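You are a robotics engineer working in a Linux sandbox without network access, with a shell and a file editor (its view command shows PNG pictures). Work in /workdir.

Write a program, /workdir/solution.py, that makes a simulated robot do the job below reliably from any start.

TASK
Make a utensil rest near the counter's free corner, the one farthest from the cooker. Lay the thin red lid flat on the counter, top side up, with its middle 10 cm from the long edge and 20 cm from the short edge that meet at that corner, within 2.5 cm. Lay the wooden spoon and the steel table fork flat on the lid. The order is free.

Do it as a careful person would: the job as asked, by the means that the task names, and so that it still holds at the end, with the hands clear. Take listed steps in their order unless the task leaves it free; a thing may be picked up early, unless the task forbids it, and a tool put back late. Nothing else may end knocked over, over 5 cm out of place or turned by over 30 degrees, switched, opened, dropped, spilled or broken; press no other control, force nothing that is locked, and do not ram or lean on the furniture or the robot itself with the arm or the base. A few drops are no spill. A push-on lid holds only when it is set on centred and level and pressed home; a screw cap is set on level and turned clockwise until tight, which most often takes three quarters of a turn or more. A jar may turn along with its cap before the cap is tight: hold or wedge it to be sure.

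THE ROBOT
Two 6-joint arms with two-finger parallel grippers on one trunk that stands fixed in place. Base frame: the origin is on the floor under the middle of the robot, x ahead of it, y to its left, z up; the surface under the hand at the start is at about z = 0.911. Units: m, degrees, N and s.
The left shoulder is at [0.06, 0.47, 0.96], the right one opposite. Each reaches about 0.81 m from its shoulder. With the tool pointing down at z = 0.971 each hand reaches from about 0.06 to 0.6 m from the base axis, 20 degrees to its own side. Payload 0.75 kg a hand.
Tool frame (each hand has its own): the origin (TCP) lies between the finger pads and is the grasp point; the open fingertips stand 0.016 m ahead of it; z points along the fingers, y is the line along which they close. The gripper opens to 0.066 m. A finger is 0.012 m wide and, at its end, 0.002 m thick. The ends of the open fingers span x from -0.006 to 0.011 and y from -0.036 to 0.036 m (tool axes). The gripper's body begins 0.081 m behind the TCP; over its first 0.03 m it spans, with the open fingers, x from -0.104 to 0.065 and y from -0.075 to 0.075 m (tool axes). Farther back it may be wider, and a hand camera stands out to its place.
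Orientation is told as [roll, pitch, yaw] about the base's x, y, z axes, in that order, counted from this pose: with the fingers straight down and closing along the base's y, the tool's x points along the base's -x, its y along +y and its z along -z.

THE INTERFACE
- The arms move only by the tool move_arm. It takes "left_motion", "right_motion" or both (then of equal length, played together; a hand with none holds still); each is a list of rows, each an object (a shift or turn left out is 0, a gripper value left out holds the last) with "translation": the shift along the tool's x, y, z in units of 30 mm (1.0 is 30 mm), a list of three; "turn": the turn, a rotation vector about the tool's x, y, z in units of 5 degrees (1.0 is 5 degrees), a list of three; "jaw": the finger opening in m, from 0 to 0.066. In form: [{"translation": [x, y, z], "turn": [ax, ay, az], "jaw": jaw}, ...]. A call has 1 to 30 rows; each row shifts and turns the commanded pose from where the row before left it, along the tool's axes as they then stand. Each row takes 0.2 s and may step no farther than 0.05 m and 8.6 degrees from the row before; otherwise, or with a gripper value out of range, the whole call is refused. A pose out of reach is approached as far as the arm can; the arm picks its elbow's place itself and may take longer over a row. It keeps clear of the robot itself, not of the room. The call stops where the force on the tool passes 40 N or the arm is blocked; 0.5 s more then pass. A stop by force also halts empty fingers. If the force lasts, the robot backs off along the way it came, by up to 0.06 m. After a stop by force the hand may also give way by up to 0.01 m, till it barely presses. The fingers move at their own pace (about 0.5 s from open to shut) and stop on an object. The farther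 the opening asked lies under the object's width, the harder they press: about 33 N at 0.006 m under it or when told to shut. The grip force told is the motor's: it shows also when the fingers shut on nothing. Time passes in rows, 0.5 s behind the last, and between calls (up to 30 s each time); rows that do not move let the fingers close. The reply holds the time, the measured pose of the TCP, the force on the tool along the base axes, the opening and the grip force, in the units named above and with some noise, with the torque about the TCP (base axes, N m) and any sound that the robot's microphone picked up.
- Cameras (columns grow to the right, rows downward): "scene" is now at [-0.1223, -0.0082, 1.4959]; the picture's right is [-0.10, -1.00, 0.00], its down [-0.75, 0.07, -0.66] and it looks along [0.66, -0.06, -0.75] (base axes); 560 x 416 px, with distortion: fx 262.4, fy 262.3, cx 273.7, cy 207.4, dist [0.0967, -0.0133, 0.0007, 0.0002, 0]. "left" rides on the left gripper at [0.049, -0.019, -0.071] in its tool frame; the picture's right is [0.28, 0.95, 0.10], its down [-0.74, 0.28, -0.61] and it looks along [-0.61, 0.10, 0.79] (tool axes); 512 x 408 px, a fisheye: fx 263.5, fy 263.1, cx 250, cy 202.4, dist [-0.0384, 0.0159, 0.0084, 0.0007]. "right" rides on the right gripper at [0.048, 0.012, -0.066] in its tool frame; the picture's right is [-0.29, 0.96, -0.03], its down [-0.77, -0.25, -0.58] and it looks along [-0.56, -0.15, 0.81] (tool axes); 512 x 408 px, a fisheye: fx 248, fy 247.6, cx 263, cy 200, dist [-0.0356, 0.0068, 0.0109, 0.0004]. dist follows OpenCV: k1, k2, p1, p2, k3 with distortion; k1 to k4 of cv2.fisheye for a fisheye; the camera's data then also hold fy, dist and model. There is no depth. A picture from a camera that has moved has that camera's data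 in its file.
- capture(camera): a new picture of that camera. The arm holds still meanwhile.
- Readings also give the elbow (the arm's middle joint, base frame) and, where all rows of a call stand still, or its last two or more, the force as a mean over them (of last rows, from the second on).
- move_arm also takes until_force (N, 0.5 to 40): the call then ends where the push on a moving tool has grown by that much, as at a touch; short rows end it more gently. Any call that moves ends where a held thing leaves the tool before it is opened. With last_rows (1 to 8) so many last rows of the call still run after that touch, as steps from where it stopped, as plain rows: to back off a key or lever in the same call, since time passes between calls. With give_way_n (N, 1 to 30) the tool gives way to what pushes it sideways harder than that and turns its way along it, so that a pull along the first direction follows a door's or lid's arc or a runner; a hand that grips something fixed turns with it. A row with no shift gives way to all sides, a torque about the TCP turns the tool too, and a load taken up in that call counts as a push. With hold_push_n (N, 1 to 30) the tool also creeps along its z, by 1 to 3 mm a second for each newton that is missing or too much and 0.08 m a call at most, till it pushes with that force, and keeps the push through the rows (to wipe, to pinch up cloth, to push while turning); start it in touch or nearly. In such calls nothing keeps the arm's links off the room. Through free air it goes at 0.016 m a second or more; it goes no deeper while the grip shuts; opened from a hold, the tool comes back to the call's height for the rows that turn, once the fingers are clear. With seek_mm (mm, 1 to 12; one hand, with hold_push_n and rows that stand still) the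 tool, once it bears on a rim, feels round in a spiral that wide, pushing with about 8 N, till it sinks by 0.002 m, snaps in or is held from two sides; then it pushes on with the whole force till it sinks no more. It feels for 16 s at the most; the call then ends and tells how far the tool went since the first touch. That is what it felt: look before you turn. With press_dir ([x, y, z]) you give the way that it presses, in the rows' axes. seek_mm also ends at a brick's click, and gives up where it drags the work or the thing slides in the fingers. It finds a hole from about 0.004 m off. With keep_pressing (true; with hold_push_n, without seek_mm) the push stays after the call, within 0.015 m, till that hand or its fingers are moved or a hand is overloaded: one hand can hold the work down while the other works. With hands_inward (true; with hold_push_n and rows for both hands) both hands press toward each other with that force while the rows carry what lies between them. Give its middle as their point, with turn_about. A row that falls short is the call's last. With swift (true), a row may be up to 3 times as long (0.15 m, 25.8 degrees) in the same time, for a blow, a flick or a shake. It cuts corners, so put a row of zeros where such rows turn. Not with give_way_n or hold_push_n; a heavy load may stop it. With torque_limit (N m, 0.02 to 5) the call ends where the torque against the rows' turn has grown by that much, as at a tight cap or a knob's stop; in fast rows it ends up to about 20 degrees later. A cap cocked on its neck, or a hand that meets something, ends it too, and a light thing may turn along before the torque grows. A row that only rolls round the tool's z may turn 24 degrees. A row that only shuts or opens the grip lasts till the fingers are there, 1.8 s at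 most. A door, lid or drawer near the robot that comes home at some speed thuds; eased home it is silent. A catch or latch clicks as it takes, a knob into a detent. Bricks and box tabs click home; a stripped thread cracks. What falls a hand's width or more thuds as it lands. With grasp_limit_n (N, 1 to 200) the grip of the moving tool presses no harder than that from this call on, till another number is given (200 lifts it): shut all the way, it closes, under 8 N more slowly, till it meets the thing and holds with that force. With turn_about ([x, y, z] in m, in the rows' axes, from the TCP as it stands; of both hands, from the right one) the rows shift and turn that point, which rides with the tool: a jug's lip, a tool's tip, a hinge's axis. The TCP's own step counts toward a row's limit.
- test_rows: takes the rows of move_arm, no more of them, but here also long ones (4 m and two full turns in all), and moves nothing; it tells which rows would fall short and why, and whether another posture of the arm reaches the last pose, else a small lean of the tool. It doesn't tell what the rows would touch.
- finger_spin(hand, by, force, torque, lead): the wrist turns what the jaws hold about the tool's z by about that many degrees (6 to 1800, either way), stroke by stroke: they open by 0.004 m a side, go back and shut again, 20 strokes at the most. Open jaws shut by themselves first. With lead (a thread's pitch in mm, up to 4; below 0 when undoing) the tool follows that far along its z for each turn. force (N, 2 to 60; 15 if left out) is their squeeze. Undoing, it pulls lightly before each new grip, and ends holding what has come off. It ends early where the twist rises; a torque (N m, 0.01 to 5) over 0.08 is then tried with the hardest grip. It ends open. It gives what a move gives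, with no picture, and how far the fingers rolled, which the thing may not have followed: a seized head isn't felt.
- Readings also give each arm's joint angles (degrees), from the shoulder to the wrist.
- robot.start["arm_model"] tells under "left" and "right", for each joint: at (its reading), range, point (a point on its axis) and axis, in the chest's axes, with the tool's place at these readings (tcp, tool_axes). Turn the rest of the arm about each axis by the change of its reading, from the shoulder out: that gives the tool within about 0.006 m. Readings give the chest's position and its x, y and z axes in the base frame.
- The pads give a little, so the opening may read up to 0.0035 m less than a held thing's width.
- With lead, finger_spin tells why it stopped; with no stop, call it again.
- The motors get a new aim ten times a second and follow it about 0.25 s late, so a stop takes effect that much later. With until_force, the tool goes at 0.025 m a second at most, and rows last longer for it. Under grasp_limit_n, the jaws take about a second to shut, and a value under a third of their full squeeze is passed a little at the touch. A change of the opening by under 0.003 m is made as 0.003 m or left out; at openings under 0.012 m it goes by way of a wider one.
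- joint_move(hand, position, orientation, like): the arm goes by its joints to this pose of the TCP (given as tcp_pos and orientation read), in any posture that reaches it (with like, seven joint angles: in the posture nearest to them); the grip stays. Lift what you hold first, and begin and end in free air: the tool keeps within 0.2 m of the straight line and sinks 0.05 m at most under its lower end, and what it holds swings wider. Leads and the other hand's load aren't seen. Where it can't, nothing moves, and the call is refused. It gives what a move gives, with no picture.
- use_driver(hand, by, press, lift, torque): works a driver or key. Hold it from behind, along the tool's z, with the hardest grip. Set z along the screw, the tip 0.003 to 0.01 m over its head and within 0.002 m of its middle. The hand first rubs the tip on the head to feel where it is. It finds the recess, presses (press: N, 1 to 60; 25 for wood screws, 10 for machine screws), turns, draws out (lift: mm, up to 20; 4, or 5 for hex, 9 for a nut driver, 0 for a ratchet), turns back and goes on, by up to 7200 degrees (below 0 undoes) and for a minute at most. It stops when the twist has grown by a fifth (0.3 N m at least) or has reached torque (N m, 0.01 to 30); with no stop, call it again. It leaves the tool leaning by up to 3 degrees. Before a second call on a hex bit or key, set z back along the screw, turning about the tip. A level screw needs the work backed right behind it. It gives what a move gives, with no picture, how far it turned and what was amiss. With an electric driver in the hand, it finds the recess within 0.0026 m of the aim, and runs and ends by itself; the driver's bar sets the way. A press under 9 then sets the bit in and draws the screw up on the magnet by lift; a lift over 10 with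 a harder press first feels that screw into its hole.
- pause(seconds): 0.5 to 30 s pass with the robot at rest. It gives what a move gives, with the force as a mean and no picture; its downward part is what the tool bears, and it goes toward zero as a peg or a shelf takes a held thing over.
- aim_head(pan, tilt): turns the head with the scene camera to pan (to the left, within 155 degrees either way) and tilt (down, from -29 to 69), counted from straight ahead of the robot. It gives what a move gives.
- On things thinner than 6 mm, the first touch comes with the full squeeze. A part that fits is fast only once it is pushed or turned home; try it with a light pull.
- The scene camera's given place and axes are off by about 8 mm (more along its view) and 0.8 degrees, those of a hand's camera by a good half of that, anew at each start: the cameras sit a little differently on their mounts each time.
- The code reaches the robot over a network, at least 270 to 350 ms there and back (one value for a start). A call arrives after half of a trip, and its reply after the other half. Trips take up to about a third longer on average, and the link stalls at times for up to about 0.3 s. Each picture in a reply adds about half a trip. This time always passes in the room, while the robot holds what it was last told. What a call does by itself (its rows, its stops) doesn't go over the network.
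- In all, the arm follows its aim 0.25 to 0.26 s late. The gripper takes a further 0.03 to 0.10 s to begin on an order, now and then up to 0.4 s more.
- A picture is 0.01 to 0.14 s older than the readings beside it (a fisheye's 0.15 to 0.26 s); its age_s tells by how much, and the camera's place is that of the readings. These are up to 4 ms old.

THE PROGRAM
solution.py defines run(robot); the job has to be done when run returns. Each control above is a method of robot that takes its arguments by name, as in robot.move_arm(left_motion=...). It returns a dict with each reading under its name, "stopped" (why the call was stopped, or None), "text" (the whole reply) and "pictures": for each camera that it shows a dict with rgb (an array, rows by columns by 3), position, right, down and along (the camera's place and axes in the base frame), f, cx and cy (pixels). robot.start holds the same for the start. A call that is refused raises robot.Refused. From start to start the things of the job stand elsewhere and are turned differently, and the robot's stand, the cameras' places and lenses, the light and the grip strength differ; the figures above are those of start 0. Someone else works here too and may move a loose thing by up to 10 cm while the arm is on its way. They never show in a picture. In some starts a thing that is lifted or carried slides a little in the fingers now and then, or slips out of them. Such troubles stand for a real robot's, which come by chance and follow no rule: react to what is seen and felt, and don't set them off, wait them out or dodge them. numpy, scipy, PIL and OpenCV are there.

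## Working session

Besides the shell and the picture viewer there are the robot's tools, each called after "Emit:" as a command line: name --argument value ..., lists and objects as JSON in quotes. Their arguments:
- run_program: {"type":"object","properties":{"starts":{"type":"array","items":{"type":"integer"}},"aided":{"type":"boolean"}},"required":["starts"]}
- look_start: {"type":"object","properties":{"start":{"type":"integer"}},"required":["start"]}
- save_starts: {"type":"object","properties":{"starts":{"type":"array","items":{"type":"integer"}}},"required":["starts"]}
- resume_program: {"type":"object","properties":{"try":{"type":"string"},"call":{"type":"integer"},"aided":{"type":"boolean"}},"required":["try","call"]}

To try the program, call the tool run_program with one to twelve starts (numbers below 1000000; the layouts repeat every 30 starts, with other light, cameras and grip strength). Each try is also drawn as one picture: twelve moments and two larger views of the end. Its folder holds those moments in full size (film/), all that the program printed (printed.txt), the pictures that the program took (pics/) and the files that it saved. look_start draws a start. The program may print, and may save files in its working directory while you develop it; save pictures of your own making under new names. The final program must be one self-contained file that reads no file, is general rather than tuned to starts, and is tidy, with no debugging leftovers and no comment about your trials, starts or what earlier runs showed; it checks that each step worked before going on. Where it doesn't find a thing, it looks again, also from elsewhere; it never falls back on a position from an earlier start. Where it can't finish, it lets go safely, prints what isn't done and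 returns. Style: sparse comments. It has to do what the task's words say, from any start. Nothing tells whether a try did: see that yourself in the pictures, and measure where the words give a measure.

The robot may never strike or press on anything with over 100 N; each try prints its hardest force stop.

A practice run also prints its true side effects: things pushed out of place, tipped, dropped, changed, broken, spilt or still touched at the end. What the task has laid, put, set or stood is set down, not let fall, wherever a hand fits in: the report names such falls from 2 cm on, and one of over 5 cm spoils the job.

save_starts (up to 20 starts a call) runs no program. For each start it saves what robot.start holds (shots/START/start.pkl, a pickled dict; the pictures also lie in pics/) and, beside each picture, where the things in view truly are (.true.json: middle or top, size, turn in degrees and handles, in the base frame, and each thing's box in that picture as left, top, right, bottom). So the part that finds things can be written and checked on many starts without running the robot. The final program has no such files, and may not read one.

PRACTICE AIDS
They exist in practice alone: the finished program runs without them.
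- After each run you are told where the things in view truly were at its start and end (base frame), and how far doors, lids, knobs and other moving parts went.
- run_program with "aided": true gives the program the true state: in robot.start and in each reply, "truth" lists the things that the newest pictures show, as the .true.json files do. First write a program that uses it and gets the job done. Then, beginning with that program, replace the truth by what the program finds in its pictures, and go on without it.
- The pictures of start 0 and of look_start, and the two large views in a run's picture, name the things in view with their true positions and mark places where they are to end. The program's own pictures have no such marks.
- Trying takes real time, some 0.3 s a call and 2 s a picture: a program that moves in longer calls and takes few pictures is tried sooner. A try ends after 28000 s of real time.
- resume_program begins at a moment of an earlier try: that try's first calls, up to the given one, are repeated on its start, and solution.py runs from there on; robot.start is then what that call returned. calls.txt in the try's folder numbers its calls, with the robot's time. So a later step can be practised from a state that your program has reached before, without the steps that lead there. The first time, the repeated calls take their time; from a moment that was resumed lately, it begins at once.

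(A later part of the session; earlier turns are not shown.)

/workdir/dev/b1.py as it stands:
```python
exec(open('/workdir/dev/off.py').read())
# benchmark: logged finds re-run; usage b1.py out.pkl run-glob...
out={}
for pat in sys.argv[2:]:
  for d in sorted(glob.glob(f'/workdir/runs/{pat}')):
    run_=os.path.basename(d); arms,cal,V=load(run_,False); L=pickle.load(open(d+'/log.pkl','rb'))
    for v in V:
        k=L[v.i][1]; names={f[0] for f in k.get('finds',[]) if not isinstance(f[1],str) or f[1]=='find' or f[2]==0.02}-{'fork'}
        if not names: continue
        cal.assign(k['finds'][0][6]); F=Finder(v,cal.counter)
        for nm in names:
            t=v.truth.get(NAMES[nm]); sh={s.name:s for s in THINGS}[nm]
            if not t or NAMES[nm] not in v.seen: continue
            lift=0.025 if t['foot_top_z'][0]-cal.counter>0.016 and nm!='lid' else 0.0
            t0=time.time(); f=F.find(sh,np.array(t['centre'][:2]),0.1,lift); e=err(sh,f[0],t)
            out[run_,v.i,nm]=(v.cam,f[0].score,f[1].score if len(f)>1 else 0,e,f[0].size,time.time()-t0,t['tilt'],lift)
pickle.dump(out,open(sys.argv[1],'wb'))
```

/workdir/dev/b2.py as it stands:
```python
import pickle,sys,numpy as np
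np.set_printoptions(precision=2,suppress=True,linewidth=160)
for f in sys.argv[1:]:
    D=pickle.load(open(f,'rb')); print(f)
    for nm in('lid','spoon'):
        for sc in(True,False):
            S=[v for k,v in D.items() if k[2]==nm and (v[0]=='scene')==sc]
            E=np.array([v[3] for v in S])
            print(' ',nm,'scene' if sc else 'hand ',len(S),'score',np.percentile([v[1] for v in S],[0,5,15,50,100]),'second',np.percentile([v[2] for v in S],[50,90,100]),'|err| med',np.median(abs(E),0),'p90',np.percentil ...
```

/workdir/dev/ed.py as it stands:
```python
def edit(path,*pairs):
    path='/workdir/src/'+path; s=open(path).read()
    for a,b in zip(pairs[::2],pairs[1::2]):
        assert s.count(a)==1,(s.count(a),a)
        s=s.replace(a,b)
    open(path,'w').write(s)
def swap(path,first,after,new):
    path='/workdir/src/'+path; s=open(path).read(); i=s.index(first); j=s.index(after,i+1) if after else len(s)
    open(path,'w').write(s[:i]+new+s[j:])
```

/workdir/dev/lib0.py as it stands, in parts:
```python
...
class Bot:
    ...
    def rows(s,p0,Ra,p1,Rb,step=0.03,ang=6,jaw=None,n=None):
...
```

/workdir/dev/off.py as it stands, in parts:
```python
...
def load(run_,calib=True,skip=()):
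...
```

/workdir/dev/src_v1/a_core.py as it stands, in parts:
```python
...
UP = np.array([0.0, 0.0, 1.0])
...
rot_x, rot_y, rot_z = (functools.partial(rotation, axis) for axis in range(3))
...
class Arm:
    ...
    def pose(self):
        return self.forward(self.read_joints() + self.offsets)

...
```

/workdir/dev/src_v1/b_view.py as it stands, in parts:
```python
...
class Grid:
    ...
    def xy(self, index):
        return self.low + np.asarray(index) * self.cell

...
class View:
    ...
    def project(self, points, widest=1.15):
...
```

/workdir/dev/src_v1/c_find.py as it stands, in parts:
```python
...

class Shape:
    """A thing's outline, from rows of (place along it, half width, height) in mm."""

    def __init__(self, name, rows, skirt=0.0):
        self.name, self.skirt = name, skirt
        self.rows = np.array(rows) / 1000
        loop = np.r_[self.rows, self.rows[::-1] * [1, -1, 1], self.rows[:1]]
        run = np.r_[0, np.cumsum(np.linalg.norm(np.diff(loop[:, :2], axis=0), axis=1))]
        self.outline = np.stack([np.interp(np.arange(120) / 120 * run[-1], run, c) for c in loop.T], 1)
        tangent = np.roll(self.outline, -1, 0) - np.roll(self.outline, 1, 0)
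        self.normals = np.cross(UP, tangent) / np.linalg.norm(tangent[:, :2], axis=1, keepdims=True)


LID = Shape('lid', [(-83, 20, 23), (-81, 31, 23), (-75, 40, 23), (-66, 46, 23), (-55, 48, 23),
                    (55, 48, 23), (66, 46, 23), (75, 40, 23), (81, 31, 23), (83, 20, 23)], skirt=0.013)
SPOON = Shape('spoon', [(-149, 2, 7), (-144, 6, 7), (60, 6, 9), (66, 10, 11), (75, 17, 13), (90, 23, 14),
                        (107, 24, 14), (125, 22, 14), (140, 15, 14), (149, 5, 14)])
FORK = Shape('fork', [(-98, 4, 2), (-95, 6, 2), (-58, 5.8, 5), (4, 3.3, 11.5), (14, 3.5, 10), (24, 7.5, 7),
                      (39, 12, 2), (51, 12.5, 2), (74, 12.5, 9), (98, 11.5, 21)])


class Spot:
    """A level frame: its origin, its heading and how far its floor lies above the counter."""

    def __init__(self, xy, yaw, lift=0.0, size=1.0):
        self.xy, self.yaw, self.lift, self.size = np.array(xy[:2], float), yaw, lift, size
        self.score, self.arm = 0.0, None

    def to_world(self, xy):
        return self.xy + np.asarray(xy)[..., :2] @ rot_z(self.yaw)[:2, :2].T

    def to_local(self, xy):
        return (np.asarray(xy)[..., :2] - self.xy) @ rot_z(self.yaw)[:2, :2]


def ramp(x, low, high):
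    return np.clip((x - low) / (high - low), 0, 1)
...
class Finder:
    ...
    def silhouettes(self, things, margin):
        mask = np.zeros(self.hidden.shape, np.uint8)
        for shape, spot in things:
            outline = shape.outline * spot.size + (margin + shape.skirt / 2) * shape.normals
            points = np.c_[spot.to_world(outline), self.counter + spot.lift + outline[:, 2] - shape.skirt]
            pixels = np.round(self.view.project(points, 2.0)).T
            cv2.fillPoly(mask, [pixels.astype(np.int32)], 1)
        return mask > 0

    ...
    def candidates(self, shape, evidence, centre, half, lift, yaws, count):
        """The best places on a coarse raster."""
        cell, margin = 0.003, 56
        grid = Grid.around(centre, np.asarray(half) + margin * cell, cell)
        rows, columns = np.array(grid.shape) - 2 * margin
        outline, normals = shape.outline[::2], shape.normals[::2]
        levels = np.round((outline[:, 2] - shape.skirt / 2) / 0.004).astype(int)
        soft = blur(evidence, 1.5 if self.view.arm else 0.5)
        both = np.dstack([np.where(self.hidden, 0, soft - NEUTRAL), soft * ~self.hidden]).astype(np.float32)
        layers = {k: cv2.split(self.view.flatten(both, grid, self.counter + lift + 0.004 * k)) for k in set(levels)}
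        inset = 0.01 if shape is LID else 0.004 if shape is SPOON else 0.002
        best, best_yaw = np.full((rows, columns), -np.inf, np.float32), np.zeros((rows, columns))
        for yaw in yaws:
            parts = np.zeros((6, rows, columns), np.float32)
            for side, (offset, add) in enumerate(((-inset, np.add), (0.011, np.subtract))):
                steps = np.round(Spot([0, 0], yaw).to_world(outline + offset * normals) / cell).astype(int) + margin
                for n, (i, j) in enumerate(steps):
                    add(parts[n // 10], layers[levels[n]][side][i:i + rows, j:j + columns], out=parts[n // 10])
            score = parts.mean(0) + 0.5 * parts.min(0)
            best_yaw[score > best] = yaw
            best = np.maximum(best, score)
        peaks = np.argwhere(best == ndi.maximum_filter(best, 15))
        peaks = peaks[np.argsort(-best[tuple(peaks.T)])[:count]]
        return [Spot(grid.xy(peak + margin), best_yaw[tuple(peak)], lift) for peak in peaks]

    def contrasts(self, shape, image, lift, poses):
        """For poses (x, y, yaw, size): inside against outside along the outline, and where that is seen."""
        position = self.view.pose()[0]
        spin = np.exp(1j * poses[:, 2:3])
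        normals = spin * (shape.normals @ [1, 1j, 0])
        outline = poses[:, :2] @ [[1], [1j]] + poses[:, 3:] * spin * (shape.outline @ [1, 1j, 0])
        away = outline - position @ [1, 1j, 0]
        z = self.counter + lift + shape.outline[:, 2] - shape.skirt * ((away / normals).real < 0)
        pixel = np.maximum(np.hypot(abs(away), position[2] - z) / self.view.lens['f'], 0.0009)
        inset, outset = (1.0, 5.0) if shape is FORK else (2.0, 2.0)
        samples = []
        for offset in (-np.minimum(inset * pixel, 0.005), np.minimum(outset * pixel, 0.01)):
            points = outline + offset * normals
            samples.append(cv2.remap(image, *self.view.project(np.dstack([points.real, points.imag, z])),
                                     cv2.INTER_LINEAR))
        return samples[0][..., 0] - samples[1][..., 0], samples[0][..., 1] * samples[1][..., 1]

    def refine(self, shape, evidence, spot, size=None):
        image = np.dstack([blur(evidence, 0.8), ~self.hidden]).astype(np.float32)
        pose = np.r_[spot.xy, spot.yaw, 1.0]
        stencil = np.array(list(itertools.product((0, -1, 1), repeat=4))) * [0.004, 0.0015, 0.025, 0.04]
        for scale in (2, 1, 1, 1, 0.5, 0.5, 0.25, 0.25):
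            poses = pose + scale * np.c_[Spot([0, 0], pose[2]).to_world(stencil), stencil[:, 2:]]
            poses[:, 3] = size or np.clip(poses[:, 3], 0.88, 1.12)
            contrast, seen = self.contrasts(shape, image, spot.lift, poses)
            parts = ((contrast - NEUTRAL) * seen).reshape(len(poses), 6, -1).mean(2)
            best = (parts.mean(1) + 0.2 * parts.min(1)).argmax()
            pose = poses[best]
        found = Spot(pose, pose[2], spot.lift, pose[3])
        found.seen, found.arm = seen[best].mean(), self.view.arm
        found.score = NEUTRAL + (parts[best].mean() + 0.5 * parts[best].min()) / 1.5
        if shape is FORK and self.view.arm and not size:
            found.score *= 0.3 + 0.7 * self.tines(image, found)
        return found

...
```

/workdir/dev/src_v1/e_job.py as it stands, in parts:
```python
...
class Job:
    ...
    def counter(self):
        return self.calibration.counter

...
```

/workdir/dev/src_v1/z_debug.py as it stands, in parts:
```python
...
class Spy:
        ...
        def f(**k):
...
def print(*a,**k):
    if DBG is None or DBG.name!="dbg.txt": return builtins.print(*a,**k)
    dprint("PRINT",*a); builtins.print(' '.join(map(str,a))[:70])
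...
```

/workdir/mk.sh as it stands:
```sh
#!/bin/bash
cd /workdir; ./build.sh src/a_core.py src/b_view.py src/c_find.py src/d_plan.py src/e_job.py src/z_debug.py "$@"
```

```bash
cd /workdir && python3 - <<'E'
exec(open('/workdir/dev/ed.py').read())
swap('c_find.py','class Shape:','    def to_world','''class Shape:
    """A thing's outline, from rows of (place along it, half width, height, depth below that, rise above it) in mm."""

    def __init__(self, name, rows, rounded=False):
        self.name = name
        self.rows = np.array([(*row, 0, 0)[:5] for row in rows]) / 1000
        loop = np.r_[self.rows, self.rows[::-1] * [1, -1, 1, 1, 1], self.rows[:1]]
        run = np.r_[0, np.cumsum(np.linalg.norm(np.diff(loop[:, :2], axis=0), axis=1))]
        x, y, z, self.below, self.above = (np.interp(np.arange(120) / 120 * run[-1], run, c) for c in loop.T)
        self.outline, self.rounding = np.c_[x, y, z], abs(y) * rounded
        tangent = np.roll(self.outline, -1, 0) - np.roll(self.outline, 1, 0)
        self.normals = np.cross(UP, tangent) / np.linalg.norm(tangent[:, :2], axis=1, keepdims=True)

    def bulge(self, to_eye):
        """How far the thing's sides seem to stand out beyond the outline."""
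        slant = (to_eye * self.normals).sum(-1) / np.maximum(to_eye[..., 2], 0.01)
        return np.hypot(self.rounding, slant * np.where(slant > 0, self.below, self.above)) - self.rounding


LID = Shape('lid', [(x, y, 23, 13) for x, y in [(-83, 20), (-81, 31), (-75, 40), (-66, 46), (-55, 48),
                                                (55, 48), (66, 46), (75, 40), (81, 31), (83, 20)]])
SPOON = Shape('spoon', [(-149, 2, 7, 2, 2), (-144, 6, 7, 6, 6), (60, 6, 9, 6, 6), (66, 10, 11, 7, 4),
                        (75, 17, 13, 10, 2), (90, 23, 14, 13, 1), (107, 24, 14, 14, 1), (125, 22, 14, 12, 1),
                        (140, 15, 14, 8, 1), (149, 5, 14, 2, 1)], rounded=True)
FORK = Shape('fork', [(-98, 4, 2), (-95, 6, 2), (-58, 5.8, 5), (4, 3.3, 11.5), (14, 3.5, 10), (24, 7.5, 7),
                      (39, 12, 2), (51, 12.5, 2), (74, 12.5, 9), (98, 11.5, 21)])


class Spot:
    """A level frame: its origin, its heading and how far its floor lies above the counter."""

    def __init__(self, xy, yaw, lift=0.0, size=1.0, roll=0.0):
        self.xy, self.yaw, self.lift, self.size, self.roll = np.array(xy[:2], float), yaw, lift, size, roll
        self.score, self.arm = 0.0, None

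''')
edit('c_find.py','''            outline = shape.outline * spot.size + (margin + shape.skirt / 2) * shape.normals
            points = np.c_[spot.to_world(outline), self.counter + spot.lift + outline[:, 2] - shape.skirt]
''','''            floor = self.counter + spot.lift
            bulge = shape.bulge(np.append(spot.to_local(eye), eye[2] - floor) - shape.outline)
            outline = shape.outline * spot.size + (margin + bulge[:, None]) * shape.normals
            points = np.c_[spot.to_world(outline), floor + outline[:, 2]]
''','''        mask = np.zeros(self.hidden.shape, np.uint8)
        for shape, spot in things:''','''        mask, eye = np.zeros(self.hidden.shape, np.uint8), self.view.pose()[0]
        for shape, spot in things:''',
'''(outline[:, 2] - shape.skirt / 2) / 0.004''','''(outline[:, 2] + (shape.above - shape.below)[::2] / 3) / 0.004''',
'''self.contrasts(shape, image, spot.lift, poses)''','''self.contrasts(shape, image, spot, poses)''',
'''Spot(pose, pose[2], spot.lift, pose[3])''','''Spot(pose, pose[2], spot.lift, pose[3], spot.roll)''')
swap('c_find.py','    def contrasts','    def refine','''    def contrasts(self, shape, image, spot, poses):
        """For poses (x, y, yaw, size): inside against outside along the outline, and where that is seen."""
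        axes = rot_z(poses[:, 2]) @ rot_x(spot.roll)
        origins = np.c_[poses[:, :2], np.full(len(poses), self.counter + spot.lift)][:, None]
        outline = poses[:, 3:, None] * shape.outline
        to_eye = (self.view.pose()[0] - origins) @ axes - outline
        stretch = np.hypot(1, (to_eye * shape.normals).sum(2) / to_eye[..., 2])
        pixel = np.maximum(np.linalg.norm(to_eye, axis=2) / self.view.lens['f'], 0.0009) * stretch
        inset, outset = (1.0, 5.0) if shape is FORK else (2.0, 2.0)
        bulge, samples = shape.bulge(to_eye), []
        for offset in (-np.minimum(inset * pixel, 0.005 + bulge), np.minimum(outset * pixel, 0.01)):
            points = origins + (outline + (bulge + offset)[..., None] * shape.normals) @ axes.transpose(0, 2, 1)
            samples.append(cv2.remap(image, *self.view.project(points), cv2.INTER_LINEAR))
        return samples[0][..., 0] - samples[1][..., 0], samples[0][..., 1] * samples[1][..., 1]

''')
E
python3 dev/b1.py /tmp/new.pkl '01[457]_*' '021_*' && python3 dev/b2.py /tmp/base.pkl /tmp/new.pkl
```

```text
/tmp/base.pkl
  lid scene 19 score [0.8  0.81 0.81 0.84 0.9 ] second [0.07 0.23 0.26] |err| med [10.04  2.13  0.28] p90 [22.06 12.95  0.87] size [0.95 1.   1.03] t 0.04
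  lid hand  95 score [0.25 0.32 0.44 0.63 0.94] second [0.2  0.29 0.39] |err| med [4.5  4.12 0.79] p90 [7.98 7.42 1.59] size [1.01 1.02 1.05] t 0.05
  spoon scene 19 score [0.53 0.59 0.66 0.73 0.84] second [0.11 0.18 0.41] |err| med [7.61 8.18 0.64] p90 [15.07 22.5   1.46] size [0.96 0.99 1.01] t 0.08
  spoon hand  68 score [0.2  0.31 0.35 0.71 0.94] second [0.35 0.45 0.55] |err| med [6.29 4.89 0.43] p90 [42.46 14.69  1.44] size [0.92 0.99 1.05] t 0.09
/tmp/new.pkl
  lid scene 19 score [0.87 0.88 0.89 0.91 0.94] second [0.08 0.17 0.23] |err| med [9.49 2.5  0.43] p90 [22.43 12.07  1.24] size [0.95 0.99 1.02] t 0.06
  lid hand  95 score [0.26 0.39 0.46 0.65 0.95] second [0.21 0.31 0.41] |err| med [4.06 4.09 0.79] p90 [8.16 8.83 1.81] size [1.   1.02 1.04] t 0.06
  spoon scene 19 score [0.59 0.77 0.83 0.84 0.88] second [0.12 0.19 0.42] |err| med [10.23  8.11  0.64] p90 [13.51 21.35  1.13] size [0.89 0.98 1.  ] t 0.10
  spoon hand  68 score [0.2  0.33 0.37 0.81 0.94] second [0.41 0.48 0.6 ] |err| med [6.47 4.78 0.43] p90 [37.7  14.97  1.07] size [0.88 0.99 1.01] t 0.11
```

```bash
cd /workdir && python3 - <<'E'
import pickle,numpy as np
A=pickle.load(open('/tmp/base.pkl','rb')); B=pickle.load(open('/tmp/new.pkl','rb'))
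for k in B:
    if k[2]=='spoon' and B[k][0]!='scene' and B[k][1]<0.7:
        L=pickle.load(open(f'runs/{k[0]}/log.pkl','rb')); f=[x for x in L[k[1]][1]['finds'] if x[0]=='spoon'][0]
        print(k[:2],'half',f[2],'%.2f -> %.2f'%(A[k][1],B[k][1]),np.round(A[k][3]),np.round(B[k][3]),'size %.2f'%B[k][4],'tilt',*B[k][6:])
E
```

```text
('014_start0', 28) half 0.035 0.43 -> 0.48 [ 7. -7. -1.] [ 7. -8. -1.] size 1.00 tilt 0 0.0
('014_start0', 55) half 0.035 0.55 -> 0.55 [-5. -6. -1.] [-4. -5. -1.] size 0.94 tilt 0 0.0
('014_start0', 62) half 0.035 0.51 -> 0.51 [-6. -6. -1.] [-5. -6. -1.] size 0.95 tilt 0 0.0
('014_start0', 91) half 0.02 0.65 -> 0.65 [14. -6. -1.] [14. -5. -1.] size 0.92 tilt 0 0.0
('014_start14', 19) half 0.035 0.37 -> 0.52 [-85.   0. 179.] [0. 0. 0.] size 1.00 tilt 0 0.0
('014_start14', 44) half 0.035 0.31 -> 0.31 [-4. -2. -1.] [-4. -2. -1.] size 1.05 tilt 0 0.0
('014_start14', 69) half 0.02 0.57 -> 0.60 [-4. -2. -0.] [-2. -2.  0.] size 0.99 tilt 0 0.0
('014_start73', 21) half 0.035 0.20 -> 0.20 [  -9. -142.  104.] [  -9. -142.  104.] size 1.00 tilt 0 0.0
('014_start73', 29) half 0.035 0.20 -> 0.20 [  -9. -142.   41.] [  -9. -142.   41.] size 1.00 tilt 0 0.0
('014_start73', 37) half 0.035 0.20 -> 0.20 [  -9. -142.   41.] [  -9. -142.   41.] size 1.00 tilt 0 0.0
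('014_start73', 83) half 0.02 0.62 -> 0.64 [-2. -4.  1.] [ 0. -4.  1.] size 0.93 tilt 0 0.0
('017_start61', 77) half 0.02 0.54 -> 0.55 [ 5.  1. -1.] [ 5.  1. -1.] size 0.98 tilt 0 0.0
('017_start64', 102) half 0.02 0.36 -> 0.37 [ 6. -5. -0.] [42. -4. -0.] size 0.88 tilt 0 0.0
('017_start64', 124) half 0.02 0.36 -> 0.37 [59. -6. -1.] [64. -5. -0.] size 0.88 tilt 0 0.0
('017_start64', 134) half 0.02 0.34 -> 0.35 [54. -5. -0.] [36. -4. -0.] size 0.88 tilt 0 0.0
('017_start64', 152) half 0.02 0.35 -> 0.36 [42. -4.  0.] [79. -5. -1.] size 0.91 tilt 0 0.0
('017_start64', 160) half 0.02 0.35 -> 0.36 [57. -4.  0.] [50. -4.  0.] size 0.88 tilt 0 0.0
('017_start64', 168) half 0.02 0.36 -> 0.36 [43. -4.  0.] [47. -4.  0.] size 0.90 tilt 0 0.0
('017_start64', 176) half 0.02 0.34 -> 0.35 [70. -4.  0.] [42. -4.  0.] size 0.88 tilt 0 0.0
('017_start64', 186) half 0.02 0.35 -> 0.36 [52. -5. -0.] [47. -4.  0.] size 0.90 tilt 0 0.0
('017_start68', 91) half 0.14 0.58 -> 0.64 [-6. 14.  1.] [-5. 14.  1.] size 1.00 tilt 0 0.0
('017_start69', 165) half 0.02 0.55 -> 0.56 [14.  3.  0.] [14.  3.  0.] size 1.09 tilt 22 0.0
('017_start87', 86) half 0.02 0.61 -> 0.64 [-0.  6.  0.] [1. 6. 1.] size 1.00 tilt 0 0.0
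('021_start68', 38) half 0.14 0.62 -> 0.69 [-14.  12.   2.] [-14.  12.   2.] size 1.01 tilt 0 0.0
('021_start69', 45) half 0.14 0.58 -> 0.58 [ 2. -0.  0.] [ 2. -0.  0.] size 1.01 tilt 0 0.0
('021_start81', 29) half 0.14 0.35 -> 0.60 [5. 6. 2.] [12.  5.  1.] size 0.94 tilt 0 0.0
```

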